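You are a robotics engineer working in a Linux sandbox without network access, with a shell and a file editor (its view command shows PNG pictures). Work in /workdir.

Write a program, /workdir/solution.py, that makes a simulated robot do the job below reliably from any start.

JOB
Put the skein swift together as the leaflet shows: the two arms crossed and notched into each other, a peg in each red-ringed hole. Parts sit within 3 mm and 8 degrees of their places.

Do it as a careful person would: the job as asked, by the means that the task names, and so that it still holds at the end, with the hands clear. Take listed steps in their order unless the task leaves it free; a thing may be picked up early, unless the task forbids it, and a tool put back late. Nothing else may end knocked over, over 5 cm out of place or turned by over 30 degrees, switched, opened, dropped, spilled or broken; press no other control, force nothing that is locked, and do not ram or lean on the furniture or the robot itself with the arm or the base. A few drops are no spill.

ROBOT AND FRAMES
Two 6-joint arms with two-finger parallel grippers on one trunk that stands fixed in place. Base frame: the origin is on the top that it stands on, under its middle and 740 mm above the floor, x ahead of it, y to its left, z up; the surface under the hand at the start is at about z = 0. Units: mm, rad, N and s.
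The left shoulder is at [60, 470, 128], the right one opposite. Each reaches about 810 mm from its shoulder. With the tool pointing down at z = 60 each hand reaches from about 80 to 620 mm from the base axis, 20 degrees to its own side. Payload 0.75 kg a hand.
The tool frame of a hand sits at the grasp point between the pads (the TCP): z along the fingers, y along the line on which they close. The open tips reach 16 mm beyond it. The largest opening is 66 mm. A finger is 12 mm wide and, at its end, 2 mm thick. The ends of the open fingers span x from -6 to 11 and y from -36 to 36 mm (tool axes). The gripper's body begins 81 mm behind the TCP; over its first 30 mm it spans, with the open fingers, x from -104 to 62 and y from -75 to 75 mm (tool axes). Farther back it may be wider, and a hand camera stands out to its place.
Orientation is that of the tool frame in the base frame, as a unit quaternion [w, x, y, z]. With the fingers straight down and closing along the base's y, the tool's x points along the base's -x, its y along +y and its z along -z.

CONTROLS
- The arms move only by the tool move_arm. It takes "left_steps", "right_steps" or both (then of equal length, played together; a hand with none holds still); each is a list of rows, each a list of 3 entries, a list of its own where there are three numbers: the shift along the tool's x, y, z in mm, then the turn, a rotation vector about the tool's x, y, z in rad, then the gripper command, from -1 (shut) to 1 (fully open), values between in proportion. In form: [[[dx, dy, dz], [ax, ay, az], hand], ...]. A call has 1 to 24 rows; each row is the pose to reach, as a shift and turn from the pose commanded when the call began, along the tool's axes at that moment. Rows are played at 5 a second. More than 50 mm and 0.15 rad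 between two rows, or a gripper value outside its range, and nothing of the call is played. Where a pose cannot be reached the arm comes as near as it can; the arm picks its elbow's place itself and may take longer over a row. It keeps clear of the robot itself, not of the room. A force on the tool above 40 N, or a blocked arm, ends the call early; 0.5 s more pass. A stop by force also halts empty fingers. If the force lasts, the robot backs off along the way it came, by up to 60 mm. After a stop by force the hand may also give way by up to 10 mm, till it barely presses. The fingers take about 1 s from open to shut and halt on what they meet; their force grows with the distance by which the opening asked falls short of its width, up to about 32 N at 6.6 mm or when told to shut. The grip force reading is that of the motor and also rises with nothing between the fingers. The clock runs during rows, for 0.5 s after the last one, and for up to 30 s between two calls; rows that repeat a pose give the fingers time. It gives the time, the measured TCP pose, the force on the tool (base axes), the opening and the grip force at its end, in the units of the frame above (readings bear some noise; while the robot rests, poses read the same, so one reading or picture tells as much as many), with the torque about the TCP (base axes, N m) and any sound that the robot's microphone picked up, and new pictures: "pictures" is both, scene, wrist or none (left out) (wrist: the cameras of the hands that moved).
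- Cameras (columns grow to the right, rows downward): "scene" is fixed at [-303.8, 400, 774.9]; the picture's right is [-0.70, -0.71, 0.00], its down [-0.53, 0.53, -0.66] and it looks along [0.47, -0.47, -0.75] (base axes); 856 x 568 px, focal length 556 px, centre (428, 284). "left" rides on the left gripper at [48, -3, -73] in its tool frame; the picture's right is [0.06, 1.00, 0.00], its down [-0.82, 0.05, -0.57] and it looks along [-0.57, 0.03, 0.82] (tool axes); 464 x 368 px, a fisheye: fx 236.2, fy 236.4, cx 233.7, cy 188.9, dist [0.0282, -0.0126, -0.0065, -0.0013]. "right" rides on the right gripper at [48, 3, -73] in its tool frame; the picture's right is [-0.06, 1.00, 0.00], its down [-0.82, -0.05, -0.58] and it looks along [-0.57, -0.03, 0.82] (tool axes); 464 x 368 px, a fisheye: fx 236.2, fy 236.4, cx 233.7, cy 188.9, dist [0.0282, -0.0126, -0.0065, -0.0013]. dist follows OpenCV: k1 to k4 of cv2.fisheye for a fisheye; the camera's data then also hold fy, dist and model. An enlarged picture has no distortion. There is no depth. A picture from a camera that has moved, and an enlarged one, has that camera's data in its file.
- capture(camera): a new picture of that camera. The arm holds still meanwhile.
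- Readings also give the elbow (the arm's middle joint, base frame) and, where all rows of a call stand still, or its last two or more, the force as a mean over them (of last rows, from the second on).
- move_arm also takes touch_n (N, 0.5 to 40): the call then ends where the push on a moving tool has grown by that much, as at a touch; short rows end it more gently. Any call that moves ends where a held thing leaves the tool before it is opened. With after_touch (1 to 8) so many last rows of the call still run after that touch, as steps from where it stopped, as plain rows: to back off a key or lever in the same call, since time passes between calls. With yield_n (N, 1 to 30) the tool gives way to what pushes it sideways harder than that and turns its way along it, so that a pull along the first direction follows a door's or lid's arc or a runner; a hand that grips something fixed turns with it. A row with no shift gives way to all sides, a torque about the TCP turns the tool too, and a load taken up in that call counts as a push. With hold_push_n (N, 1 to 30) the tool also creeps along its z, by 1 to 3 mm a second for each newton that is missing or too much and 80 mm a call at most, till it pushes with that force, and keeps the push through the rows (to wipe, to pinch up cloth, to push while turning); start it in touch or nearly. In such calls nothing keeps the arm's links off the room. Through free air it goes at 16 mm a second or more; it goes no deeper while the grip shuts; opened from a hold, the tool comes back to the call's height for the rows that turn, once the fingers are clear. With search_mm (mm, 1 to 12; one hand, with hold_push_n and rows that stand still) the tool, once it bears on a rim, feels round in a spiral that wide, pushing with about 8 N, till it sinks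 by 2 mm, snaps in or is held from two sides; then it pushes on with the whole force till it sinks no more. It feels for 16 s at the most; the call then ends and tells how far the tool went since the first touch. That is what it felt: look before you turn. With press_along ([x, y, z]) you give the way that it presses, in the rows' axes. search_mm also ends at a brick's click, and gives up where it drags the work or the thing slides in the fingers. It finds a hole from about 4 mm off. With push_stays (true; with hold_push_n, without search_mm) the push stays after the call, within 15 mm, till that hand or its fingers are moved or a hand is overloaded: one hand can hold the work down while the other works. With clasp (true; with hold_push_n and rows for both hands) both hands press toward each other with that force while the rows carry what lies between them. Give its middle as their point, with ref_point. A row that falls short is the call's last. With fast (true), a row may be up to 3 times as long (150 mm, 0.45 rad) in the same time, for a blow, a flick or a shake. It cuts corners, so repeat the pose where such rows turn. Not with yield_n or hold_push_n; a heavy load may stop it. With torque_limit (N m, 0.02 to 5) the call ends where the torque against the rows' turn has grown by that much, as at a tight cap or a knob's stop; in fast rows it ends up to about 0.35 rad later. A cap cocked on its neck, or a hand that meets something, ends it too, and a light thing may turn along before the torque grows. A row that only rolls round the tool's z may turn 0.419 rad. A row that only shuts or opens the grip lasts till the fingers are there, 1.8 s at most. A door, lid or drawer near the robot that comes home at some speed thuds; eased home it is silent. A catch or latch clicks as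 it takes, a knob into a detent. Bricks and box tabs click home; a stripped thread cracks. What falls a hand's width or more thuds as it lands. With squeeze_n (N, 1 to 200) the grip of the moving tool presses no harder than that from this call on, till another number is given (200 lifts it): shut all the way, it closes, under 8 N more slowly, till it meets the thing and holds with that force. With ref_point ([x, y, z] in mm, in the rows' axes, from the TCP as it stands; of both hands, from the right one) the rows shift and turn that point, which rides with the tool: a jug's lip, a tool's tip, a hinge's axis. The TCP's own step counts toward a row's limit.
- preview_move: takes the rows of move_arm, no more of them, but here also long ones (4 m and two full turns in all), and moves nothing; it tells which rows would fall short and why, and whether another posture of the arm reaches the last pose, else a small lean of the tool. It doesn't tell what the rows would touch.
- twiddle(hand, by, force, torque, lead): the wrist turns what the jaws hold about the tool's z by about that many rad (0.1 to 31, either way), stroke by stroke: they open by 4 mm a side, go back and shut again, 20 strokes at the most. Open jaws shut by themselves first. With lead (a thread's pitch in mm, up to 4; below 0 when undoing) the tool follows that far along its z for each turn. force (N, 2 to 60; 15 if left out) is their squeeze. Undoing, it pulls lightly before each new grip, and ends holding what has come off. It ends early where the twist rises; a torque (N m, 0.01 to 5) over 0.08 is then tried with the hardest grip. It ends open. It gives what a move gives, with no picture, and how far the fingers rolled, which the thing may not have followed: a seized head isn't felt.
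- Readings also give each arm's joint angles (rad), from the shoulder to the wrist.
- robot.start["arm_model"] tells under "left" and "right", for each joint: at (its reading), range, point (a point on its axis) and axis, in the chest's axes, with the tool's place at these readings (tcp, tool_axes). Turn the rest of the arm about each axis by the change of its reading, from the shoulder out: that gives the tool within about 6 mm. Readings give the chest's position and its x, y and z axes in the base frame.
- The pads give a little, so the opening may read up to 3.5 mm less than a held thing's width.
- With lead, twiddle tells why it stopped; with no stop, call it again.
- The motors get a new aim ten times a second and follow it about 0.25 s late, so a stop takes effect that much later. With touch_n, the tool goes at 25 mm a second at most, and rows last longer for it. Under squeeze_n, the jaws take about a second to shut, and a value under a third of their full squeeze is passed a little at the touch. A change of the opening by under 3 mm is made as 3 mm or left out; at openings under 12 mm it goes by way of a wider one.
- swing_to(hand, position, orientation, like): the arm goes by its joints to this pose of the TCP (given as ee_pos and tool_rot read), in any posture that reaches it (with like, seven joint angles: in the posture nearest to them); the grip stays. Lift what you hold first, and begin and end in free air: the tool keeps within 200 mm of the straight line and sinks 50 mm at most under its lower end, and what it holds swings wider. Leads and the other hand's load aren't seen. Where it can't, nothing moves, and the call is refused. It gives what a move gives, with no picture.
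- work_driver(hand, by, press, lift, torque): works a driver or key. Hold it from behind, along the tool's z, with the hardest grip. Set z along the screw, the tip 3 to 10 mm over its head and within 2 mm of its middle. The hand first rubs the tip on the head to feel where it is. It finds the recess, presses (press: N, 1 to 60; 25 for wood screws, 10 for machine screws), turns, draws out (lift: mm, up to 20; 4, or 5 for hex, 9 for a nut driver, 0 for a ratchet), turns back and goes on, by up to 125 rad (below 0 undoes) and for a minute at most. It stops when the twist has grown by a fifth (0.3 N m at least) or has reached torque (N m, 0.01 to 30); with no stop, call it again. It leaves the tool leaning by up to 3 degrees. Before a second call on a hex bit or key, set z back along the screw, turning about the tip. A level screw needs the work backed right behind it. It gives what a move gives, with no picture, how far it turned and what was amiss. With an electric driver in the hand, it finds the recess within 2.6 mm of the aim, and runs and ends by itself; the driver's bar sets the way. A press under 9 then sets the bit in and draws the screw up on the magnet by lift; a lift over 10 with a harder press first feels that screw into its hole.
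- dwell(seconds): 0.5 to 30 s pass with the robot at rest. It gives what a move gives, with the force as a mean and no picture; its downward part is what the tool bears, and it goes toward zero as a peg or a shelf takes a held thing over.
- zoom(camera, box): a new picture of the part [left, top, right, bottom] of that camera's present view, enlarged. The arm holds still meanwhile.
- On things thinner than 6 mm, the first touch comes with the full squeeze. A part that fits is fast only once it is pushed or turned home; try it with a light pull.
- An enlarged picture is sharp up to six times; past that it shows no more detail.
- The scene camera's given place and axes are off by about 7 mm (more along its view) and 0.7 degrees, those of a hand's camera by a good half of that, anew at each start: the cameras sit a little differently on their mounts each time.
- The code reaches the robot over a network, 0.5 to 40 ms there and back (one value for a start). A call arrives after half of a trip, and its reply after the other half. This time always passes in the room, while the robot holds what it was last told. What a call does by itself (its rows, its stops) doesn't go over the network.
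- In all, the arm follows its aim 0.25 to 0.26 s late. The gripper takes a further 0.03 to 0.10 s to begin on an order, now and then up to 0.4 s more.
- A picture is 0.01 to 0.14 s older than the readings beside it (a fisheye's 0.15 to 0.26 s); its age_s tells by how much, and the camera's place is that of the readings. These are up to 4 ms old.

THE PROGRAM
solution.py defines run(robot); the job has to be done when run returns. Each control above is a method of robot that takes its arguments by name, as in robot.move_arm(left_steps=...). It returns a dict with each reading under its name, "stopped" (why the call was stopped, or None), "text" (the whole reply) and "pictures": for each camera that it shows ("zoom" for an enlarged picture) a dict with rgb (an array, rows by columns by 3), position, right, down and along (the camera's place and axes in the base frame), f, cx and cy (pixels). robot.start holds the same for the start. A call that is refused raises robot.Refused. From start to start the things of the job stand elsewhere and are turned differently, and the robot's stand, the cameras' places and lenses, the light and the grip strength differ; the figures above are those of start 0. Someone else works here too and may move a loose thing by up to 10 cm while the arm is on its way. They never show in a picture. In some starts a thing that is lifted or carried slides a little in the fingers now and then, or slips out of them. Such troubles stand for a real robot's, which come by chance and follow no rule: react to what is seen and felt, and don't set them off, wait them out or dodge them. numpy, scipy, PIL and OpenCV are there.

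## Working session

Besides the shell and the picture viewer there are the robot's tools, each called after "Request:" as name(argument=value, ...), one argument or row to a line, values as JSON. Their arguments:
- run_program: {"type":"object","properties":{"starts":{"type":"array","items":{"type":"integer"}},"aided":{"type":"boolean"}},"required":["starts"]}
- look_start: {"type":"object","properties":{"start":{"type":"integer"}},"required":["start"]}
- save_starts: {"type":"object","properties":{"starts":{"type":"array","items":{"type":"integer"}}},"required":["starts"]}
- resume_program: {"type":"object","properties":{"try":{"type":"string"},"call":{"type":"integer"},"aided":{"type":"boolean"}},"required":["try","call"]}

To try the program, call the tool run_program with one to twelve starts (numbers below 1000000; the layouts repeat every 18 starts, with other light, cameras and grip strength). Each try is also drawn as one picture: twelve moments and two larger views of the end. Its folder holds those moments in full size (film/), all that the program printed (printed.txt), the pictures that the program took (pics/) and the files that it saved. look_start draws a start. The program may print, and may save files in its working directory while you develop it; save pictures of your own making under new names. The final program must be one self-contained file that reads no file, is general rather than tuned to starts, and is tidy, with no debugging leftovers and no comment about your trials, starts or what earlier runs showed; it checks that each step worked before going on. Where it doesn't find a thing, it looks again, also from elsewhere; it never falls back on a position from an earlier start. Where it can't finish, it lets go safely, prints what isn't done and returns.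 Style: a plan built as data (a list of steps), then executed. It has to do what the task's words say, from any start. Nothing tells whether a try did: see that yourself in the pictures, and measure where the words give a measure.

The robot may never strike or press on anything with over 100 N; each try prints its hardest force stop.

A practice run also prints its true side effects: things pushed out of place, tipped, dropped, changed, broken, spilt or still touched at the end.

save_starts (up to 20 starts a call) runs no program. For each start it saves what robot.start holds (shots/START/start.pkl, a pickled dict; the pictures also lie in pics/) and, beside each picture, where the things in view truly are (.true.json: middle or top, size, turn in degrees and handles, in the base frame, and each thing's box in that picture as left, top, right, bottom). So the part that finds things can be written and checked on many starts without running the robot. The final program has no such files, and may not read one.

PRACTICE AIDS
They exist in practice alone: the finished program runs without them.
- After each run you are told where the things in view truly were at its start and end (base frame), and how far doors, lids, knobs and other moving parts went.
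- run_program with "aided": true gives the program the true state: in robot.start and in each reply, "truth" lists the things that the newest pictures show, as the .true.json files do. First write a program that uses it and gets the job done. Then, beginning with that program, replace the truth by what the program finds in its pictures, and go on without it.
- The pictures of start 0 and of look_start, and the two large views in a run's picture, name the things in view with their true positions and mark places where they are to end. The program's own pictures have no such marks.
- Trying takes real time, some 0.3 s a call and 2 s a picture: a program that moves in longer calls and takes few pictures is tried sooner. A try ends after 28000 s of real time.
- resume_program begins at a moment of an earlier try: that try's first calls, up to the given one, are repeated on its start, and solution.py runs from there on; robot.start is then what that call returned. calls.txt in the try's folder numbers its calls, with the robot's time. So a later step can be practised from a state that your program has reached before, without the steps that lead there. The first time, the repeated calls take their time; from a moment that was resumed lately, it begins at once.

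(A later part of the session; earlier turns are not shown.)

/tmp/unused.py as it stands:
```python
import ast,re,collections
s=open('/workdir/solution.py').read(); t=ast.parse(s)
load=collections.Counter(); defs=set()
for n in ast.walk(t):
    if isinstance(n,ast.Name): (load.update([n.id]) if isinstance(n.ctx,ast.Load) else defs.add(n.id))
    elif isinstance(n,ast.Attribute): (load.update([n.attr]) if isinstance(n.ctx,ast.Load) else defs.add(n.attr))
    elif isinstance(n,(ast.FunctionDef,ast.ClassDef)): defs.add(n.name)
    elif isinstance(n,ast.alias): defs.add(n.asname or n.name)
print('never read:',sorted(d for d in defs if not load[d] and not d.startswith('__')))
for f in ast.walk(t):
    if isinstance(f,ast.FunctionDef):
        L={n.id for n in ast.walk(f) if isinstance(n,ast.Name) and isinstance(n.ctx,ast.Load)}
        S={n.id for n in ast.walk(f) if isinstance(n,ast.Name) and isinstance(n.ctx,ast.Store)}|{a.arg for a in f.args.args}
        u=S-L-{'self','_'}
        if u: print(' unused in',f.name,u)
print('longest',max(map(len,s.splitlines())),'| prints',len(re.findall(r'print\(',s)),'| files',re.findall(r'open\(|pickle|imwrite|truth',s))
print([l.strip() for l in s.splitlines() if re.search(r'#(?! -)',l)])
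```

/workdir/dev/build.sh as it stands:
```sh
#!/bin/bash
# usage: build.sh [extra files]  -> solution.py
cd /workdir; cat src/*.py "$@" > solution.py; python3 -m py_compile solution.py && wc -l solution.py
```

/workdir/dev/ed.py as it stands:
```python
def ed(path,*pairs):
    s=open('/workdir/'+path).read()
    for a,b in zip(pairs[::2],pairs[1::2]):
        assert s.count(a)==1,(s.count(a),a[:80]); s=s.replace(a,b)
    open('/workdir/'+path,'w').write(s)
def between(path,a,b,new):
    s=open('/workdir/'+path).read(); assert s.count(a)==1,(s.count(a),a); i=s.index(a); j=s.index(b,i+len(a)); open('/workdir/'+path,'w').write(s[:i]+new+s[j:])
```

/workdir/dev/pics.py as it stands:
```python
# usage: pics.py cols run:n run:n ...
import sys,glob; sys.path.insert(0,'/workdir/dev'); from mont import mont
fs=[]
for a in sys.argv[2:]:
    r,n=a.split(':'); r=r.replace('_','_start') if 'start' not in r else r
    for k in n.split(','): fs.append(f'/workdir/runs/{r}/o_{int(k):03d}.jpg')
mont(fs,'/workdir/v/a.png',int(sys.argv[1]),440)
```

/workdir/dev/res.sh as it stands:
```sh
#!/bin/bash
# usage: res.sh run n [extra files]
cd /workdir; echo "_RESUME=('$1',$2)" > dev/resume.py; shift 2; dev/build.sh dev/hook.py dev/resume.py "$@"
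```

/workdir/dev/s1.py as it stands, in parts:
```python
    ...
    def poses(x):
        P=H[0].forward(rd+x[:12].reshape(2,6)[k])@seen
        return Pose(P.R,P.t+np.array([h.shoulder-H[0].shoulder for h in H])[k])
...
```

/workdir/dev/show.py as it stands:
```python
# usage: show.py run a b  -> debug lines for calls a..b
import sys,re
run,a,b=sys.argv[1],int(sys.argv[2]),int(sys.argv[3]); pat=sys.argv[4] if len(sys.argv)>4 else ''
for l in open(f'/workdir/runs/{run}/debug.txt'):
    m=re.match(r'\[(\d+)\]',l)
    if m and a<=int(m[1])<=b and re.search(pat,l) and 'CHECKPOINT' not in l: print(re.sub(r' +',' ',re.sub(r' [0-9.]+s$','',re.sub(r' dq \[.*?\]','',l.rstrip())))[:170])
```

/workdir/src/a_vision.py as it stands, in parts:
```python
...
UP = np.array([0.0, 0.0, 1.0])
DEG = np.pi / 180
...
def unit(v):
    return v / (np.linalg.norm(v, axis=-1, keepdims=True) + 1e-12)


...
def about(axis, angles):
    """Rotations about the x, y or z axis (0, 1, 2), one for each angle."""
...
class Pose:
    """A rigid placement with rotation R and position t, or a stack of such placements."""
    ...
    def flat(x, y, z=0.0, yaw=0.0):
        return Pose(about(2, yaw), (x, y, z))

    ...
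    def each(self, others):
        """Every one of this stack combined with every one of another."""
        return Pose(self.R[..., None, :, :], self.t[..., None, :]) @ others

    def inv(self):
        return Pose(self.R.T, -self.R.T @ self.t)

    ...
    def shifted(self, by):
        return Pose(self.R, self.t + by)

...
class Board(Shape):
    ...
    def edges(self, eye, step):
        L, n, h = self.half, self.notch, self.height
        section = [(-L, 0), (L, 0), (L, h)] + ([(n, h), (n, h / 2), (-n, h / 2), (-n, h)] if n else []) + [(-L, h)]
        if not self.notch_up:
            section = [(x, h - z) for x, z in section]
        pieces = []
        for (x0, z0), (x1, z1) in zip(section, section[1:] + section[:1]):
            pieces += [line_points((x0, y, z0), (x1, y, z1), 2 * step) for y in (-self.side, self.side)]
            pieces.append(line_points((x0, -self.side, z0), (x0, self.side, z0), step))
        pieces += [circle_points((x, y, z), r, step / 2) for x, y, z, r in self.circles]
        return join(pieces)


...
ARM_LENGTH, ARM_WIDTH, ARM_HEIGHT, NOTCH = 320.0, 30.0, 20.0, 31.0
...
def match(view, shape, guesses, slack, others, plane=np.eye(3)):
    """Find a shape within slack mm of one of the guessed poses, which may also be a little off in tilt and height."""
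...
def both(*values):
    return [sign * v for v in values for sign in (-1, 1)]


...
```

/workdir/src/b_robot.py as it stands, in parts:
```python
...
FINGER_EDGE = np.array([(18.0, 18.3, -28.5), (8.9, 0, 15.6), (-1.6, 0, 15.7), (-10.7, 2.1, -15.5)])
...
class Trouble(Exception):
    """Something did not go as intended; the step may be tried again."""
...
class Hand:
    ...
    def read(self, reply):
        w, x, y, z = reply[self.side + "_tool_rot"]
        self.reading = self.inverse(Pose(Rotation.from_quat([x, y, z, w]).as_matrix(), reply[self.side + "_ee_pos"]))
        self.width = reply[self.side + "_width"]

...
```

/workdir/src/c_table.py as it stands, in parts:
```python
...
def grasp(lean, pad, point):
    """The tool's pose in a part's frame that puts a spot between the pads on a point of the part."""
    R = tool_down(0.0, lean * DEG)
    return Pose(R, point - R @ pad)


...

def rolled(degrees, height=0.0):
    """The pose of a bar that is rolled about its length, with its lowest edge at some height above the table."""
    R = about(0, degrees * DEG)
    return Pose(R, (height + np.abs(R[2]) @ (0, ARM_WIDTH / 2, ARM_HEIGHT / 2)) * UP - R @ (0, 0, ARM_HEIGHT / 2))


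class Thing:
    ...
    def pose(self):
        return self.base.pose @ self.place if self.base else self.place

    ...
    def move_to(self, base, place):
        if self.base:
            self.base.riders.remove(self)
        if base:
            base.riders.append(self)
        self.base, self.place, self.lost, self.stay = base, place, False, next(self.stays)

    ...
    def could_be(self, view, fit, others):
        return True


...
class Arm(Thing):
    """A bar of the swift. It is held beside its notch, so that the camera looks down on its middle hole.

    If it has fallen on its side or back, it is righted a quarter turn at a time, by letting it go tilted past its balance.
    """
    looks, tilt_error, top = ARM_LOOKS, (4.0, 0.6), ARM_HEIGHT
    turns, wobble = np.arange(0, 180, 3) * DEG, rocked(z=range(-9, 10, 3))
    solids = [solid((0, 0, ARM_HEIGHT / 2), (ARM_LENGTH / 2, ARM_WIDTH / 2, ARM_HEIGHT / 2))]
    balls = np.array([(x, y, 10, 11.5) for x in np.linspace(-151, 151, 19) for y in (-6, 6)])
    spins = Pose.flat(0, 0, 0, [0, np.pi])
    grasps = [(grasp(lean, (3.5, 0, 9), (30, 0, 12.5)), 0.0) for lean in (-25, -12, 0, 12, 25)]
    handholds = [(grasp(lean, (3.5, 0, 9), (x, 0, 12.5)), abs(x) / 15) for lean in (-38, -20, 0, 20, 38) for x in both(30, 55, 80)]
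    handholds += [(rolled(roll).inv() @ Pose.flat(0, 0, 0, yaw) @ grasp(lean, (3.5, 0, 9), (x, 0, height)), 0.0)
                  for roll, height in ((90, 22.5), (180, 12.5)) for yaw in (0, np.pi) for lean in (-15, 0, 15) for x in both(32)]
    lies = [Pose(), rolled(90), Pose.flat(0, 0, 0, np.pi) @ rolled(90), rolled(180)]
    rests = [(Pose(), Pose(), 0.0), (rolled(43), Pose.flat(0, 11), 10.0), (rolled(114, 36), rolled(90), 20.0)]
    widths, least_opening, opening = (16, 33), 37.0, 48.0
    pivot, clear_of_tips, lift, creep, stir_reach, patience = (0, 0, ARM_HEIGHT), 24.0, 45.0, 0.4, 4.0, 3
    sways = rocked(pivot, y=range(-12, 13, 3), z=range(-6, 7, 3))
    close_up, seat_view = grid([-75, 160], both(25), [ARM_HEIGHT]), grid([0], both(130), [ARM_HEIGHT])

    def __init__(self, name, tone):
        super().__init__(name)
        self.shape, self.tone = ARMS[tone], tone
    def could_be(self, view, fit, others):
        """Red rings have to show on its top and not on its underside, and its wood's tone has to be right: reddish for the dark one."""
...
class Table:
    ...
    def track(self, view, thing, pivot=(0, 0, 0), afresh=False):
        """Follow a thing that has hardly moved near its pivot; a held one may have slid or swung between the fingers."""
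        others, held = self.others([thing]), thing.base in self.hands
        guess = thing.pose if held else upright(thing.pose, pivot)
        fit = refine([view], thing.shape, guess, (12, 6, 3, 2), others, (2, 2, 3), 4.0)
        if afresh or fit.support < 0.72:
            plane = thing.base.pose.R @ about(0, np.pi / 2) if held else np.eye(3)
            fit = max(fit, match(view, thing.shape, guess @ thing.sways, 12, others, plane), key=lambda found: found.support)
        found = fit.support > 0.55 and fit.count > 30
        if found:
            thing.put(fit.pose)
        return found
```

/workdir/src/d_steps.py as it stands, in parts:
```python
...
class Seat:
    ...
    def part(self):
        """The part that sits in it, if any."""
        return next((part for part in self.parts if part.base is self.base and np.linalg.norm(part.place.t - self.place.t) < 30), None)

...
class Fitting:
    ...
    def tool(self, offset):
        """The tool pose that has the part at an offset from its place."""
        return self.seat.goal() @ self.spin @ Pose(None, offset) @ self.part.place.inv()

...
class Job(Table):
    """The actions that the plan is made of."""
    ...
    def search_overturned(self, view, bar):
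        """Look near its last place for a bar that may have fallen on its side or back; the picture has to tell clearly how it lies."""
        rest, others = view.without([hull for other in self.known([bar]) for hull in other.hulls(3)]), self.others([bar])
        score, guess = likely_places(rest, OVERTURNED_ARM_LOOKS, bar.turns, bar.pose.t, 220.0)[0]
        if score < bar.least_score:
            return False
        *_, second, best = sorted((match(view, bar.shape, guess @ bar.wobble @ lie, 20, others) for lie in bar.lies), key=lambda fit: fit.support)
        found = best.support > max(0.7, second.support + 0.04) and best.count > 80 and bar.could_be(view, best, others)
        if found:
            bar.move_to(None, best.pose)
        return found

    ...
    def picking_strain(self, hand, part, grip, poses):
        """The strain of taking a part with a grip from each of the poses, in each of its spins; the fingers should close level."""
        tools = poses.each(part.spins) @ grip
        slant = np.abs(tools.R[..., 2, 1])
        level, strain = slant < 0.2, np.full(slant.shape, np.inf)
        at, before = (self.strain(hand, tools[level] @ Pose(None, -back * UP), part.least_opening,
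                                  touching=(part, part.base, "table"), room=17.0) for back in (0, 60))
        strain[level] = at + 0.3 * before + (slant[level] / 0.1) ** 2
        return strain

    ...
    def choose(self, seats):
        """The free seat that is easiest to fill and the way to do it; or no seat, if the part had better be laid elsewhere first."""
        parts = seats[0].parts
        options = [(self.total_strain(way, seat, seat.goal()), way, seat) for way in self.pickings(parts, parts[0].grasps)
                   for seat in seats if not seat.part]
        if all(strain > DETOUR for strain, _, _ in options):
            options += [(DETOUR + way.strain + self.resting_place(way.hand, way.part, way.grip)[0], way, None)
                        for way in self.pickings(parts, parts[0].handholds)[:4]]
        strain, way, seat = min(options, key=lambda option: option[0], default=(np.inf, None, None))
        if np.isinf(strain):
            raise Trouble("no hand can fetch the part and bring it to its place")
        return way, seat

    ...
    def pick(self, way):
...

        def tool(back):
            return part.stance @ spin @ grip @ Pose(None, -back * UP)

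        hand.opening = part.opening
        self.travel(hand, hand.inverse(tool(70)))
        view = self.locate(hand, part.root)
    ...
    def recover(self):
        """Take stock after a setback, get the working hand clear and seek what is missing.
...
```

View /workdir/v/a.png

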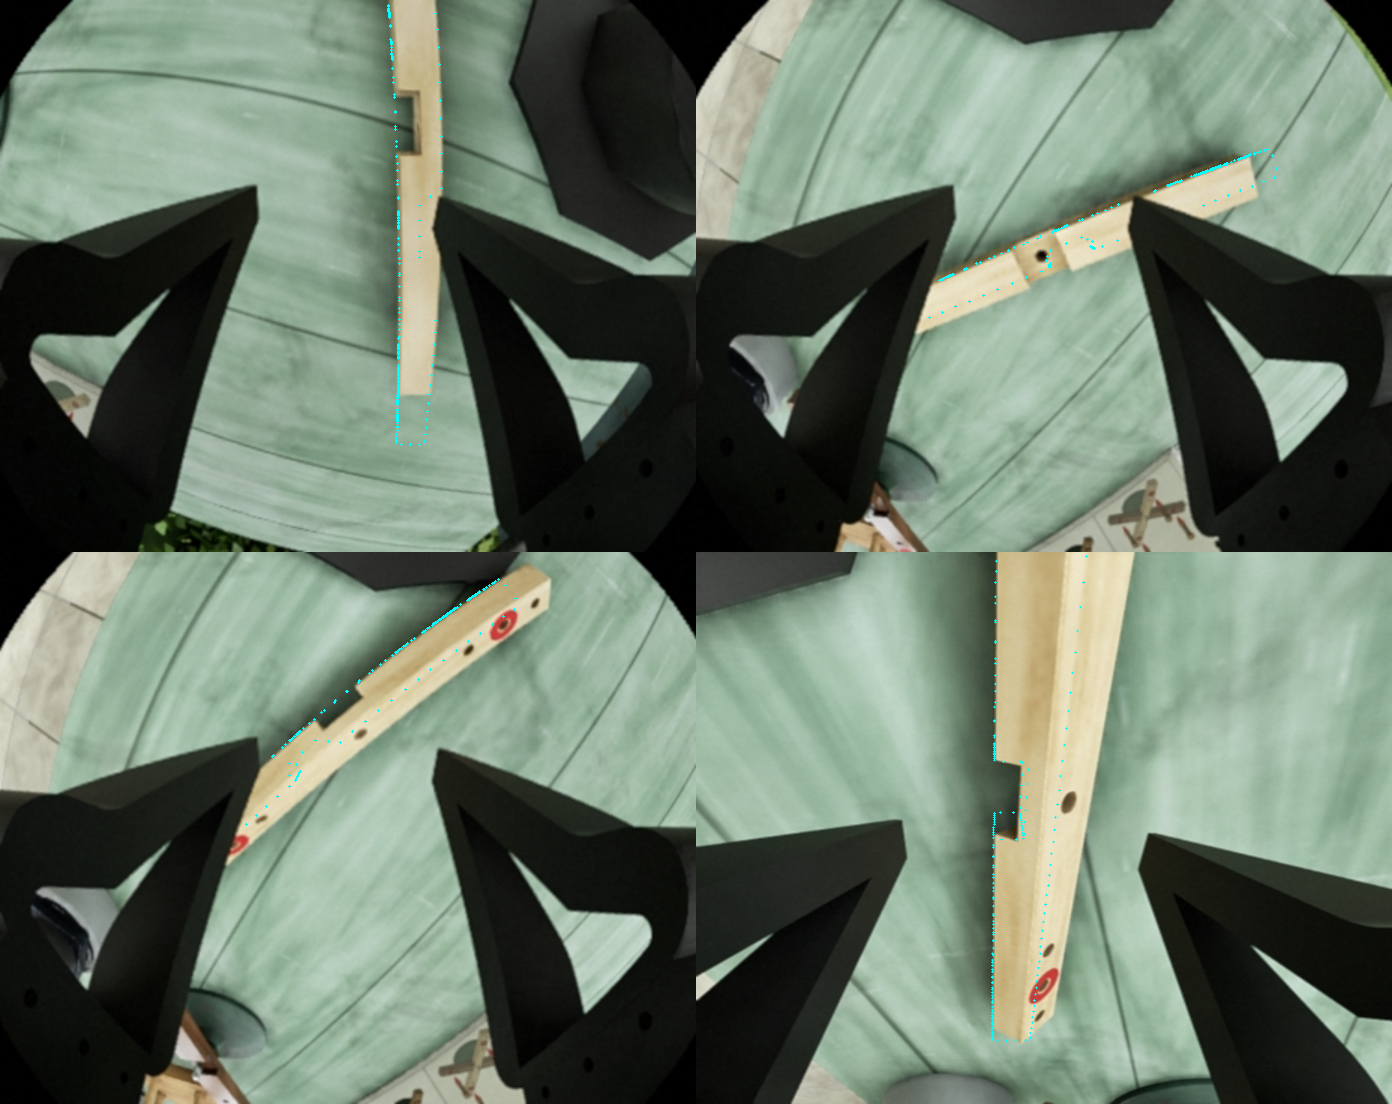

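```bash
cd /workdir && python3 - <<'EOF'
exec(open('dev/ed.py').read())
ed('src/a_vision.py',"for x, y, z, r in self.circles]","for x, y, z, r in self.circles if unit(eye - (x, y, z))[2] > 0.15]")
EOF
dev/build.sh >/dev/null; python3 /tmp/o2.py 2>&1 | grep "\[" | cut -c1-130
```

```text
035:103 score 0.92 [245. 360.] ['0.30/210', '0.59/113', '0.54/136', '0.51/119'] [197. 345.  26.] [ 0.3 -1.  -0.1] True 0.9s
035:106 score 1.28 [165. 340.] ['0.26/246', '0.89/106', '0.98/106', '0.59/116'] [157. 334.  18.] [-0.3  1.   0. ] True 0.8s
035:109 score 0.83 [155. 315.] ['0.48/116', '0.70/96', '0.87/115', '0.62/109'] [163. 319.  22.] [-0.3  1.  -0. ] True 0.7s
035:111 score 1.30 [170. 335.] ['0.32/207', '0.60/97', '0.78/107', '0.60/95'] [164. 336.  16.] [-0.3  0.9  0. ] True 0.8s
035:116 score 0.64 [255. 405.] ['0.29/260', '0.32/199', '0.49/109', '0.39/89'] [262. 400.  12.] [-0.5  0.9  0. ] True 0.8s
035:134 score 1.30 [130. 345.] ['0.49/270', '0.49/270', '0.97/120', '0.68/120'] [125. 334.  17.] [-0.4  0.9  0.1] True 0.9s
037:72 score 0.80 [235. 325.] ['0.49/211', '0.48/109', '0.53/116', '0.58/117'] [260. 332.  10.] [ 0. -0. -1.] True 0.7s
037:90 score 0.65 [155. 255.] ['0.49/173', '0.26/184', '0.18/103', '0.56/93'] [138. 258.   9.] [ 0.  0. -1.] True 0.9s
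037:95 score 1.13 [ 70. 250.] ['0.96/282', '0.51/150', '0.60/131', '0.74/143'] [ 70. 247.   9.] [-0. -0.  1.] True 1.0s
037:97 score 0.89 [-25. 245.] ['0.44/202', '0.40/99', '0.52/154', '0.58/119'] [-26. 235.  10.] [ 0.  0. -1.] True 0.7s
038:72 score 0.81 [235. 325.] ['0.49/211', '0.48/109', '0.36/116', '0.62/117'] [253. 330.  10.] [ 0. -0. -1.] True 0.7s
038:85 score 0.88 [150. 310.] ['0.96/159', '0.40/104', '0.50/101', '0.66/88'] [149. 306.   9.] [0. 0. 1.] True 0.7s
038:88 score 0.96 [ 30. 275.] ['0.44/252', '0.35/96', '0.32/111', '0.57/127'] [ 41. 278.  10.] [-0. -0. -1.] True 0.8s
038:110 score 1.30 [135. 330.] ['0.98/242', '0.46/97', '0.48/90', '0.73/98'] [140. 327.   9.] [-0. -0.  1.] True 0.8s
038:112 score 0.84 [140. 330.] ['1.00/179', '0.44/91', '0.47/99', '0.62/112'] [139. 327.  10.] [0. 0. 1.] True 0.7s
039:72 score 0.82 [235. 325.] ['0.49/210', '0.47/110', '0.30/162', '0.61/117'] [245. 329.  10.] [ 0. -0. -1.] True 0.8s
039:98 score 0.81 [370. 285.] ['0.16/189', '0.10/90', '0.14/166', '0.15/86'] [356. 275.   7.] [0. 0. 1.] False 0.9s
039:101 score 0.93 [225. 320.] ['0.34/189', '0.49/106', '0.40/90', '0.55/99'] [225. 306.   9.] [ 0. -0. -1.] True 0.9s
039:105 score 1.30 [185. 255.] ['0.44/261', '0.72/119', '0.78/111', '0.99/119'] [189. 253.  11.] [ 0. -0. -1.] True 0.8s
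039:107 score 0.77 [190. 245.] ['0.36/224', '0.55/152', '0.49/126', '0.85/158'] [189. 252.  10.] [ 0.  0. -1.] True 0.8s
039:129 score 0.99 [ 30. 290.] ['0.44/241', '0.56/169', '0.55/191', '0.64/182'] [ 84. 318.  10.] [ 0. -0. -1.] True 0.8s
039:136 score 0.97 [ 15. 280.] ['0.29/272', '0.33/121', '0.33/121', '0.47/100'] [-15. 262.  11.] [-0. -0. -1.] True 0.8s
039:139 score 1.30 [115. 330.] ['0.33/248', '0.49/104', '0.54/104', '0.96/106'] [110. 335.   9.] [ 0. -0. -1.] True 0.8s
040:72 score 0.82 [235. 325.] ['0.49/211', '0.50/108', '0.30/161', '0.60/116'] [253. 330.  10.] [ 0. -0. -1.] True 0.8s
040:94 score 0.89 [-90. 220.] ['0.04/147', '0.03/64', '0.04/51', '0.12/57'] [-122.  191.   13.] [-0.  0. -1.] True 0.8s
040:98 score 0.93 [ -5. 265.] ['0.35/248', '0.55/113', '0.51/89', '0.66/105'] [ 53. 264.  10.] [ 0.  -0.1 -1. ] True 0.9s
040:100 score 0.93 [ 95. 260.] ['0.51/198', '0.69/110', '0.66/126', '0.96/134'] [104. 261.  10.] [-0. -0. -1.] True 0.8s
040:102 score 0.76 [135. 260.] ['0.40/225', '0.31/151', '0.53/158', '0.89/158'] [105. 261.  10.] [-0. -0. -1.] True 0.8s
041:72 score 0.82 [235. 325.] ['0.49/211', '0.48/109', '0.31/162', '0.61/115'] [253. 330.  10.] [ 0. -0. -1.] True 0.7s
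041:93 score 0.60 [175. 350.] ['0.20/130', '0.41/102', '0.54/61', '0.57/47'] [143. 362.   6.] [ 0.  0. -1.] True 0.7s
041:97 score 1.08 [145. 310.] ['0.37/208', '0.72/107', '0.60/86', '0.63/123'] [130. 287.  11.] [ 1.  -0.3  0. ] True 0.8s
041:99 score 0.97 [115. 225.] ['0.41/227', '0.60/183', '0.49/108', '0.58/144'] [130. 288.  16.] [ 1.  -0.3 -0. ] True 0.8s
041:104 score 0.74 [105. 175.] ['0.31/216', '0.44/98', '0.48/102', '0.49/125'] [105. 183.  23.] [-0.  0. -1.] True 0.7s
```

```bash
cd /workdir && cat runs/035_start311062/printed.txt | cut -c1-150 | head -5; grep -n "left the tool\|stopped" runs/035_start311062/calls.txt | cut -c1-200 | head; sed -n 70,84p runs/035_start311062/calls.txt | cut -c1-150
```

```text
notch the pale arm into the dark one: stopped in row 9 (left hand): the held thing left the tool; the commanded pose is now the measured one
notch the pale arm into the dark one: no hand can fetch the part and bring it to its place
notch the pale arm into the dark one: no hand can fetch the part and bring it to its place
notch the pale arm into the dark one: no hand can fetch the part and bring it to its place
notch the pale arm into the dark one: no hand can fetch the part and bring it to its place
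70 134.7 s zoom
71 137.0 s move_arm
72 138.3 s move_arm
73 138.3 s zoom
74 139.9 s move_arm
75 141.2 s move_arm
76 141.2 s zoom
77 143.0 s move_arm
78 145.9 s move_arm
79 147.2 s move_arm
80 149.1 s move_arm
81 150.8 s move_arm
82 152.6 s move_arm
83 152.6 s capture
84 152.8 s zoom
```

```bash
cd /workdir && python3 - <<'EOF'
exec(open('dev/ed.py').read())
ed('src/c_table.py',
'''    handholds += [(rolled(roll).inv() @ Pose.flat(0, 0, 0, yaw) @ grasp(lean, (3.5, 0, 9), (x, 0, height)), 0.0)
                  for roll, height in ((90, 22.5), (180, 12.5)) for yaw in (0, np.pi) for lean in (-15, 0, 15) for x in both(32)]
''','''    handholds += [(rolled(90).inv() @ Pose.flat(0, 0, 0, yaw) @ grasp(lean, (3.5, 0, 9), (x, 0, 22.5)), 0.0)
                  for yaw in (0, np.pi) for lean in (-15, 0, 15) for x in both(32)]
''',
''', (rolled(43), Pose.flat(0, 11), 10.0), (rolled(114, 36), rolled(90), 20.0)]''',''', (rolled(43), Pose.flat(0, 11), 10.0)]''',
'''    If it has fallen on its side or back, it is righted a quarter turn at a time, by letting it go tilted past its balance.''',
'''    If it has fallen on its side, it is righted by standing it on an edge, tilted past its balance, and letting it go.''',
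'''def rolled(degrees, height=0.0):
    """The pose of a bar that is rolled about its length, with its lowest edge at some height above the table."""
    R = about(0, degrees * DEG)
    return Pose(R, (height + np.abs(R[2]) @ (0, ARM_WIDTH / 2, ARM_HEIGHT / 2)) * UP - R @ (0, 0, ARM_HEIGHT / 2))''',
'''def rolled(degrees):
    """The pose of a bar that is rolled about its length, with its lowest edge on the table."""
    R = about(0, degrees * DEG)
    return Pose(R, np.abs(R[2]) @ (0, ARM_WIDTH / 2, ARM_HEIGHT / 2) * UP - R @ (0, 0, ARM_HEIGHT / 2))''')
between('src/d_steps.py','        *_, second, best = sorted(','        if found:','''        fits = [match(view, bar.shape, guess @ bar.wobble @ lie, 60, others, guess.R * (1, 0.3, 1)) for lie in bar.lies]
        *_, second, best = sorted(fits, key=lambda fit: fit.support)
        found = best.support > max(0.8, second.support + 0.05) and best.count > 80 and bar.could_be(view, best, others)
''')
ed('src/d_steps.py',
'''        """The strain of taking a part with a grip from each of the poses, in each of its spins; the fingers should close level."""
        tools = poses.each(part.spins) @ grip
        slant = np.abs(tools.R[..., 2, 1])
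        level, strain = slant < 0.2, np.full(slant.shape, np.inf)
''','''        """The strain of taking a part with a grip from each of the poses, in each of its spins.

        The fingers should close level, and their tips cannot go below the table.
        """
        tools = poses.each(part.spins) @ grip
        slant, tips = np.abs(tools.R[..., 2, 1]), tools(FINGER_EDGE[1:2])[..., 0, 2]
        level, strain = (slant < 0.2) & (tips > -4), np.full(slant.shape, np.inf)
''',
'''        if np.isinf(strain):
            raise Trouble("no hand can fetch''','''        if np.isinf(strain):
            self.missing += [part for part in parts if part.base is None]
            raise Trouble("no hand can fetch''')
EOF
cat > /tmp/x2.py <<'EOF'

_i0=Job.__init__
def _i2(self,robot):
    now=robot.start; _i0(self,robot)
    for h in self.hands:
        h.read(now); h.aim=h.reading.copy(); h.aim_lost=np.ones(6,bool)
    h=self.hands[0]; self.active=h; h.opening=0.0
    self.pale.move_to(h,h.pose.inv()@self.pale.pose.shifted(20*UP))
    self.recover()
Job.__init__=_i2
EOF
dev/res.sh 036_start311062 69 /tmp/x2.py; python3 dev/p1.py 0 4 9 2>&1 | tail -8 | cut -c1-200
```

```text
1959 solution.py
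0  head 138 | l-12 0+1 | l-12 0+1 | r22 0+0 | r22 0+0 | r22 0+0 | r22 0+0 14.9s 
4  head 127 | l-12 0+1 | l-12 0+1 | r22 0+0 | r22 0+0 | r22 0+0 | r22 1+0 13.6s 
9  head 38 | l0 0+0 | l0 0+0 | r22 0+0 | r22 0+0 | r22 0+1 | r40 1+0 13.0s 
```

Request:
resume_program(
  try="035_start311062",
  call=78,
)

```text
start 311062: the program ran to its end; ended at 518 s after 252 calls; force stops 0; side effects: none; picture: runs/042_start311062/film.png
truly, at the start (base frame, mm): swift foot middle [182.0, -71.0, 38.0], turned -53.0 degrees; dark arm middle [129.0, 177.0, 10.0], turned 12.0 degrees; pale arm middle [148.0, 309.0, 10.0], turned 13.0 degrees; swift peg middle [155.0, -254.0, 54.0], turned -72.0 degrees; swift peg middle [221.0, -232.0, 54.0], turned -72.0 degrees; swift peg middle [173.0, -311.0, 54.0], turned -72.0 degrees; swift peg middle [240.0, -289.0, 54.0], turned -72.0 degrees; peg block middle [197.0, -272.0, 12.0], turned -72.0 degrees; swift leaflet middle [527.0, -58.0, 133.0], turned -89.0 degrees
truly, at the end (base frame, mm): swift foot middle [182.0, -71.0, 38.0], turned -53.0 degrees; dark arm middle [183.0, -70.0, 52.0], turned 129.0 degrees; pale arm middle [182.0, -70.0, 52.0], turned -141.0 degrees; swift peg middle [110.0, 19.0, 92.0], turned -52.0 degrees; swift peg middle [255.0, -160.0, 92.0], turned -86.0 degrees; swift peg middle [272.0, 3.0, 91.0], turned -127.0 degrees; swift peg middle [93.0, -142.0, 92.0], turned -38.0 degrees; peg block middle [199.0, -271.0, 12.0], turned -72.0 degrees
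[82] notch the pale arm into the dark one: the pale arm was lost from sight
[321] The swift is put together.
[321] robot time 518.2 cpu 56
```

```bash
cd /workdir && python3 dev/show.py 042_start311062 69 135 | cut -c1-170 | grep -v "stir\|learn\|route\|move" | head -50
```

```text
[70] grip left (0.0,) width 0.0
[71] grip left (48.0,) width 47.9
[74] search pale arm FAIL 
[74] search_overturned pale arm FAIL s0.54 n127 e3.10 
[75] search pale arm FAIL 
[77] search pale arm FAIL 
[77] search_overturned pale arm ok s0.53 n86 e3.28 [145.7 314.4 14.3] yaw-161.2 ax[-18.5 54.2] 
[77] seek pale arm True
[77] best_turn 0 from 128
[77] choose left pale arm seat None pick 0.3 total -1.0 lean 0 at [-35.5 16.5 10. ]
[79] spot pale arm ok s0.88 n138 e1.04 [145.1 314.5 13.8] yaw-161.3 ax[-18.4 54.2] d[-0.6 0.2 -0.5]
[79] track pale arm ok s0.88 n138 e1.00 [145.1 314.5 13.8] yaw-161.3 ax[-18.4 54.2] d[ 0. -0. 0.]
[82] track5 pale arm FAIL s0.18 n110 e4.76 
[82] PRINT notch the pale arm into the dark one: the pale arm was lost from sight
[83] grip left (48.0,) width 47.9
[86] search pale arm FAIL 
[86] search_overturned pale arm FAIL s0.55 n126 e3.86 
[87] search pale arm FAIL 
[89] search pale arm FAIL 
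[89] search_overturned pale arm FAIL 
[91] search pale arm FAIL 
[91] search_overturned pale arm ok s0.60 n129 e4.08 [195.2 276.9 15.1] yaw-161.0 ax[-18.5 53.8] d[ 50.1 -37.6 1.4]
[91] seek pale arm True
[91] best_turn 0 from 128
[91] choose left pale arm seat None pick 1.5 total -1.0 lean 0 at [35.5 16.5 10. ]
[93] spot pale arm ok s0.81 n141 e1.26 [194. 277.7 14.4] yaw-160.9 ax[-18.6 53.8] d[-1.2 0.8 -0.7]
[93] track pale arm ok s0.81 n141 e1.22 [194. 277.7 14.3] yaw-160.9 ax[-18.6 53.8] d[ 0. -0. -0.1]
[95] track pale arm ok s0.77 n155 e0.64 [193.7 278.7 15.7] yaw-160.8 ax[-18.8 54. ] d[-0.4 1. 1.3]
[97] track pale arm ok s0.80 n152 e0.58 [193.3 278.9 14.3] yaw-160.9 ax[-18.7 54.1] d[-0.4 0.2 -1.3]
[98] grip left (0.0,) width 19.6
[100] track5 pale arm ok s0.88 n139 e0.54 [193.2 276.9 60.5] yaw-160.7 ax[-18.9 53.9] d[0.2 0.2 1.3]
[100] see_load left pale arm hold [34.7 16.2 10.1] yaw179.3 ax[ -0.7 -57.3]
[107] grip left (48.0,) width 45.1
[109] set_down 
[109] best_turn 0 from 128
[109] choose left pale arm seat 1 pick 0.1 total 1.0 lean -12 at [35.3 0. 20.6]
[111] spot pale arm ok s1.00 n201 e0.86 [171.7 311.7 0.1] yaw-119.4 ax[ 0.9 -0.8] d[ 2.2 -2.8 0.1]
[111] track pale arm ok s1.00 n201 e0.81 [171.9 311.6 -0. ] yaw-119.4 ax[ 0.3 -0.5] d[ 0.2 -0.1 -0.1]
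[113] track pale arm ok s0.99 n266 e0.47 [171.4 311.7 0.1] yaw-119.5 ax[ 0.2 -0.3] d[-0.5 0.1 0.1]
[115] track pale arm ok s0.97 n289 e0.37 [171.3 311.5 -0. ] yaw-119.5 ax[ 0.3 -0.1] d[-0.1 -0.2 -0.2]
[116] grip left (0.0,) width 29.7
[119] track5 pale arm ok s0.93 n276 e0.38 [172. 310.6 44.7] yaw-119.3 ax[-0.1 -0. ] d[-0. -1.1 -0.8]
[119] see_load left pale arm hold [33.9 -0.4 21.6] yaw-180.0 ax[-12.2 0.1]
[125] track5 pale arm ok s0.99 n251 e0.44 [148.4 -37.6 81.5] yaw38.4 ax[-2.7 -3.2] d[-0.4 -0.5 -2.2]
[125] see_load left pale arm hold [36.1 -0.2 21.3] yaw179.9 ax[-16.2 -0.1]
[126] spot dark arm ok s0.96 n275 e0.34 [177. -72.5 43.1] yaw128.6 ax[-0.1 0.2] d[0.3 1.2 0.8]
[128] track pale arm ok s1.00 n257 e0.47 [176. -71.9 83. ] yaw38.2 ax[-0.2 -0.5] d[ 0.1 -0.1 -0.4]
[128] track dark arm ok s0.96 n375 e0.35 [176.5 -73.1 42.9] yaw128.6 ax[0.5 0.5] d[-0.5 -0.5 -0.2]
[128] watch MISS [-0.7 1. 40.1] yaw -0.4 tilt [-0.2 -0.5]
[130] track pale arm ok s1.00 n257 e0.48 [177.3 -71.9 74.2] yaw38.7 ax[-0. -0.2] d[-0. 0. -0.]
```

```bash
cd /workdir && python3 dev/show.py 042_start311062 78 86 | cut -c1-150 | grep "move \|grip"; python3 dev/show.py 042_start311062 100 109 | cut -c1-150 | grep "move \|grip"; python3 dev/pics.py 3 042_start311062:77,79,82,86,93,100
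```

```text
[78] move left tcp [175.9 330. 105.6] err [-1. -1.8 4.4] F [3.9, -4.3, 2.1] w 47.9
[80] move left tcp [174.8 331.9 58.4] err [-0.9 -2.6 3.8] F [0.2, -2.0, 5.6] w 47.9
[81] move left tcp [174.9 333.7 53.2] err [-1.5 0.1 -2.1] F [-1.6, 1.3, 3.1] w 47.9
[83] grip left (48.0,) width 47.9
[84] move left tcp [175.9 332.5 76.8] err [ 1. -1.2 1.6] F [-0.5, -1.1, -6.4] w 47.9
[85] move left tcp [177.1 331.4 100.4] err [ 1.2 -1.1 1.6] F [0.8, 0.3, -6.1] w 47.9
[101] move left tcp [125.8 288.8 89. ] err [-2.2 -3.5 0.8] F [-3.8, 6.1, -3.5] w 19.6
[102] move left tcp [143. 287.5 93.3] err [ 0. -1.1 0.4] F [-2.9, 6.9, -2.5] w 19.6
[103] move left tcp [152.1 281.4 74.2] err [-0.7 -2.7 0.5] F [-6.4, 6.4, -1.6] w 19.6
[104] move left tcp [154.2 282.1 38.9] err [ 1.4 -2. 0.2] F [2.4, -1.7, 3.6] w 19.6
[105] move left tcp [153.4 283.6 38.5] err [ 0.6 -0.8 0.1] F [2.1, -2.9, 1.9] w 19.6
[106] move left tcp [152.6 283.2 29. ] err [-0.2 -0.9 1.3] F [0.2, -1.0, 7.5] w 19.6
[107] grip left (48.0,) width 45.1
[108] move left tcp [173.8 269.7 54.5] err [ 0.7 -1.1 1.2] F [-3.0, 2.0, -3.8] w 47.6
[109] move left tcp [196.9 255.6 79. ] err [ 0.9 -0.8 0.9] F [-5.9, 5.6, -0.8] w 47.6
```

View /workdir/v/a.png

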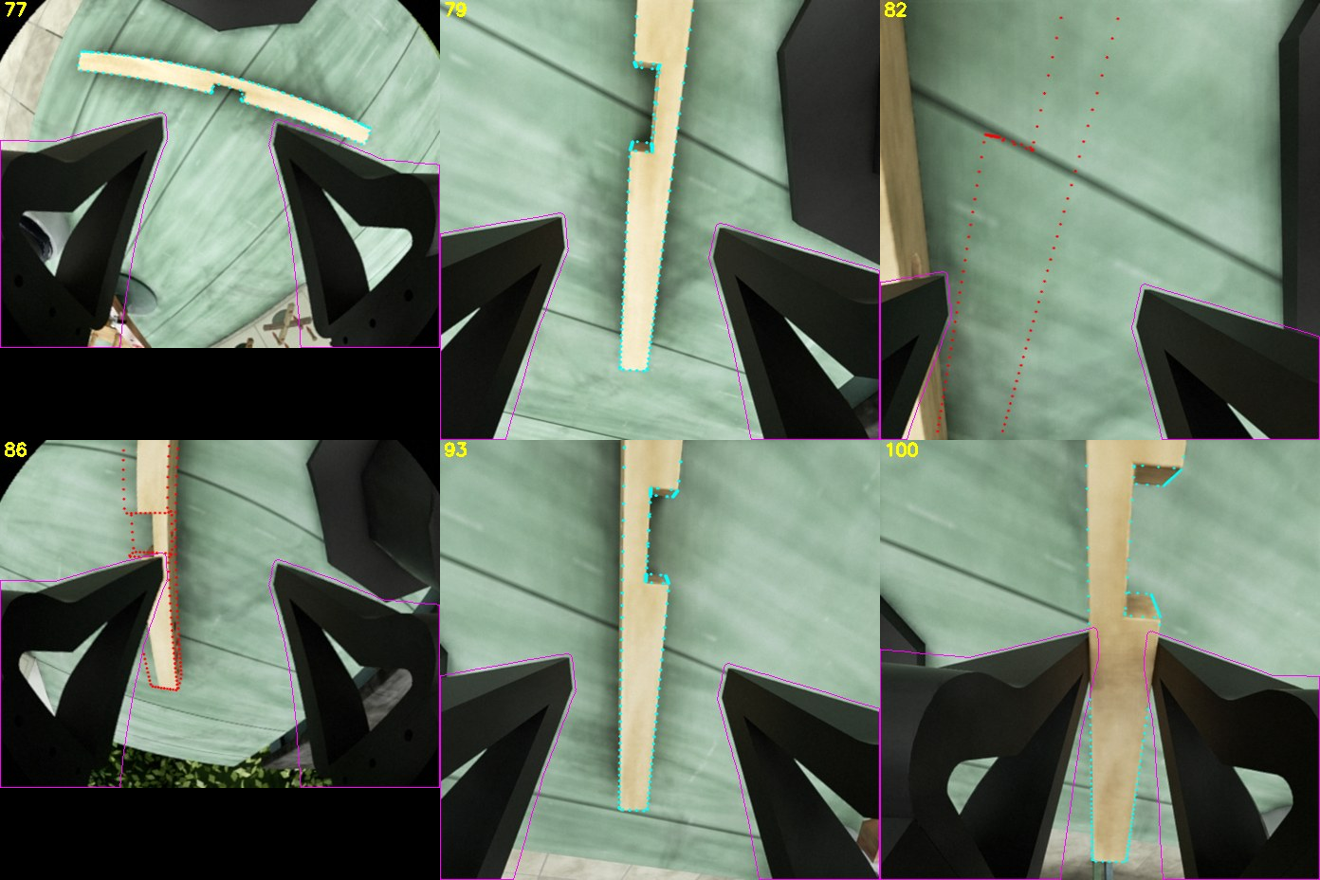

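```bash
cd /workdir && python3 - <<'EOF'
exec(open('dev/ed.py').read())
ed('src/d_steps.py',
'''        """The strain of taking a part with a grip from each of the poses, in each of its spins.

        The fingers should close level, and their tips cannot go below the table.
        """
        tools = poses.each(part.spins) @ grip
        slant, tips = np.abs(tools.R[..., 2, 1]), tools(FINGER_EDGE[1:2])[..., 0, 2]
        level, strain = (slant < 0.2) & (tips > -4), np.full(slant.shape, np.inf)
''','''        """The strain of taking a part with a grip from each of the poses, in each of its spins; the fingers should close level."""
        tools = poses.each(part.spins) @ grip
        slant = np.abs(tools.R[..., 2, 1])
        level, strain = slant < 0.2, np.full(slant.shape, np.inf)
''',
'''        def tool(back):
            return part.stance @ spin @ grip @ Pose(None, -back * UP)
''','''        def tool(back):
            """The tool's pose some way back from the grip, with the fingertips kept from digging into the table."""
            pose = part.stance @ spin @ grip @ Pose(None, -back * UP)
            return pose.shifted(max(-3 - pose(FINGER_EDGE)[:, 2].min(), 0) * UP)
''')
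EOF
dev/build.sh && python3 /tmp/unused.py; diff bak/final1.py solution.py | cut -c1-170
```

```text
1807 solution.py
never read: ['_']
 unused in likely_places {'score'}
 unused in edges {'eye'}
 unused in outline {'eye', 'step'}
 unused in could_be {'fit', 'others', 'view'}
 unused in could_be {'others', 'view'}
longest 143 | prints 2 | files []
["# The links as balls (x, y, z, radius) in their own frames; a finger's y is counted from its pad."]
203c203
<         pieces += [circle_points((x, y, z), r, step / 2) for x, y, z, r in self.circles]
---
>         pieces += [circle_points((x, y, z), r, step / 2) for x, y, z, r in self.circles if unit(eye - (x, y, z))[2] > 0.15]
514a515,516
> OVERTURNED_ARM_LOOKS = [("wood", 1.3, grid(both(25, 45, 65, 97, 115, 133, 154), both(4), [20])),
>                         ("wood", -1.0, np.vstack([grid(both(20, 80, 140), both(36), [10]), grid(both(178), both(0, 5), [15])]))]
821a824,829
> def rolled(degrees):
>     """The pose of a bar that is rolled about its length, with its lowest edge on the table."""
>     R = about(0, degrees * DEG)
>     return Pose(R, np.abs(R[2]) @ (0, ARM_WIDTH / 2, ARM_HEIGHT / 2) * UP - R @ (0, 0, ARM_HEIGHT / 2))
> 
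> 
828,829c836,838
<     A part is taken with one of its grasps, in any of its spins; its handholds only serve to lay it elsewhere, in one of its rests.
<     Each grasp, handhold and rest comes with a reluctance to use it. The fingers read within widths while they hold it.
---
>     A part is taken with one of its grasps, in any of its spins, and the fingers then read within its widths. Its handholds only
>     serve to lay it elsewhere, in one of its rests: a pose to let it go in, and the pose that it then falls to.
>     Each grasp, handhold and rest comes with a reluctance to use it.
899c908,911
<     """A bar of the swift. It is held beside its notch, so that the camera looks down on its middle hole."""
---
>     """A bar of the swift. It is held beside its notch, so that the camera looks down on its middle hole.
> 
>     If it has fallen on its side, it is righted by standing it on an edge, tilted past its balance, and letting it go.
>     """
907,908c919,923
<     rests = [(Pose(), 0.0)]
<     widths, least_opening, opening = (25, 33), 37.0, 48.0
---
>     handholds += [(rolled(90).inv() @ Pose.flat(0, 0, 0, yaw) @ grasp(lean, (3.5, 0, 9), (x, 0, 22.5)), 0.0)
>                   for yaw in (0, np.pi) for lean in (-15, 0, 15) for x in both(32)]
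>     lies = [Pose(), rolled(90), Pose.flat(0, 0, 0, np.pi) @ rolled(90), rolled(180)]
>     rests = [(Pose(), Pose(), 0.0), (rolled(43), Pose.flat(0, 11), 10.0)]
>     widths, least_opening, opening = (16, 33), 37.0, 48.0
918,922c933,939
<         """Its rings have to be red, and its wood of the right tone: the dark one is reddish even where it glares."""
<         _, redness, _ = colours_at(view, fit.pose(ARM_LOOKS[0][2]), others)
<         _, a, b = colours_at(view, fit.pose(ARM_LOOKS[2][2]), others)
<         dark = 2 * np.sum(a > 0.45 * b - 2.5) > len(a)
<         return 2 * np.sum(redness > 24) >= len(redness) and dark == (self.tone == "dark")
---
>         """Red rings have to show on its top and not on its underside, and its wood's tone has to be right: reddish for the dark one."""
>         facing = unit(fit.pose.local(view.eye) - ARM_HEIGHT / 2 * UP)[2]
>         level = fit.pose @ max(self.lies, key=lambda lie: lie.R[2] @ fit.pose.R[2]).inv()
>         _, redness, _ = colours_at(view, fit.pose(ARM_LOOKS[0][2] * (1, 1, facing > 0)), others)
>         _, a, b = colours_at(view, level(ARM_LOOKS[2][2]), others)
>         ringed, dark = 2 * np.sum(redness > 24) >= len(redness), 2 * np.sum(a > 0.45 * b - 2.5) > len(a)
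>         return (ringed == (facing > 0) or abs(facing) < 0.2) and dark == (self.tone == "dark")
945c962
<     rests = [(at_rest, 0.0), (Pose(), 40.0)]
---
>     rests = [(at_rest, at_rest, 0.0), (Pose(), Pose(), 40.0)]
1151c1168
<         """Take a pose as seen; a thing that stands on the table also teaches the arms their joint offsets."""
---
>         """Take a pose as seen; a thing that stands upright on the table also teaches the arms their joint offsets."""
1156c1173
<         elif thing.tilt_error and thing.base is None:
---
>         elif thing.tilt_error and thing.base is None and pose.axis[2] > 0.9:
1426a1444,1456
>     def search_overturned(self, view, bar):
>         """Look near its last place for a bar that may have fallen on its side or back; the picture has to tell clearly how it lies."""
>         rest, others = view.without([hull for other in self.known([bar]) for hull in other.hulls(3)]), self.others([bar])
>         score, guess = likely_places(rest, OVERTURNED_ARM_LOOKS, bar.turns, bar.pose.t, 220.0)[0]
>         if score < bar.least_score:
>             return False
>         fits = [match(view, bar.shape, guess @ bar.wobble @ lie, 60, others, guess.R * (1, 0.3, 1)) for lie in bar.lies]
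>         *_, second, best = sorted(fits, key=lambda fit: fit.support)
>         found = best.support > max(0.8, second.support + 0.05) and best.count > 80 and bar.could_be(view, best, others)
>         if found:
>             bar.move_to(None, best.pose)
>         return found
> 
1428,1429c1458,1460
<         """Look for a thing from one place after another until it is found."""
<         return any(self.search(view, thing) or thing in self.pegs and view.hand and self.search_block(view, thing)
---
>         """Look for a thing from one place after another until it is found; a hand's camera can also tell how a part has fallen."""
>         closer = self.search_block if thing in self.pegs else self.search_overturned if isinstance(thing, Arm) else None
>         return any(self.search(view, thing) or closer and view.hand and closer(view, thing)
1473c1504
<         """The strain of laying a part on a free spot and of bringing it from there to a seat, and its pose on the best such spot."""
---
>         """The strain of laying a part on the best free spot and of bringing it from there to a seat, and its poses as let go and at rest."""
1475,1478c1506,1509
<         seats, options = [seat for seat in self.seats if part in seat.parts and not seat.part], [(np.inf, None)]
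<         for rest, reluctance in part.rests:
<             poses = Pose(about(2, yaw), np.c_[x, y, 0 * x]) @ rest
<             laying = self.strain(hand, poses @ grip, part.opening, part, grip.inv(), touching=("table",), room=40.0) + reluctance
---
>         spots = Pose(about(2, yaw), np.c_[x, y, 0 * x])
>         seats, options = [seat for seat in self.seats if part in seat.parts and not seat.part], [(np.inf, None, None)]
>         for release, rest, reluctance in part.rests:
>             laying = self.strain(hand, spots @ release @ grip, part.opening, part, grip.inv(), touching=("table",), room=40.0) + reluctance
1480c1511
<             onward = np.full(good.sum(), 200.0)
---
>             onward, poses = np.full(good.sum(), 200.0), spots[good] @ rest
1483,1484c1514,1515
<                 onward = np.minimum(onward, self.picking_strain(taker, part, regrip, poses[good]).min(-1) + reluctance + seating)
<             options += zip(laying[good] + onward, poses[good])
---
>                 onward = np.minimum(onward, self.picking_strain(taker, part, regrip, poses).min(-1) + reluctance + seating)
>             options += zip(laying[good] + onward, spots[good] @ release, poses)
1529a1561
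>             self.missing += [part for part in parts if part.base is None]
1579c1611,1613
<             return part.stance @ spin @ grip @ Pose(None, -back * UP)
---
>             """The tool's pose some way back from the grip, with the fingertips kept from digging into the table."""
>             pose = part.stance @ spin @ grip @ Pose(None, -back * UP)
>             return pose.shifted(max(-3 - pose(FINGER_EDGE)[:, 2].min(), 0) * UP)
1680,1681c1714,1715
<         _, pose = self.resting_place(hand, part, part.place.inv())
<         if pose is None:
---
>         _, release, rest = self.resting_place(hand, part, part.place.inv())
>         if rest is None:
1683c1717
<         tool = pose @ part.place.inv()
---
>         tool = release @ part.place.inv()
1687c1721
<         self.let_go(hand, None, pose)
---
>         self.let_go(hand, None, rest)
```

```bash
cd /workdir && cp solution.py bak/final2.py && rm -rf bak/src_final2 && cp -r src bak/src_final2 && md5sum solution.py && ls runs | sed 's/.*start//' | sort -un | tr '\n' ' '
```

```text
3b534bf630cab702551d314fc823e831  solution.py
0 1 2 3 4 5 6 7 8 9 10 11 12 13 14 15 16 17 20 23 26 28 31 34 35 44 49 53 54 55 56 57 58 59 60 61 62 63 64 65 66 67 68 69 70 71 103 107 110 116 121 125 128 134 139 143 150 157 160 161 165 169 172 175 178 193 4122 9183 27007 64517 73531 155546 311062 520400 808080 
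```

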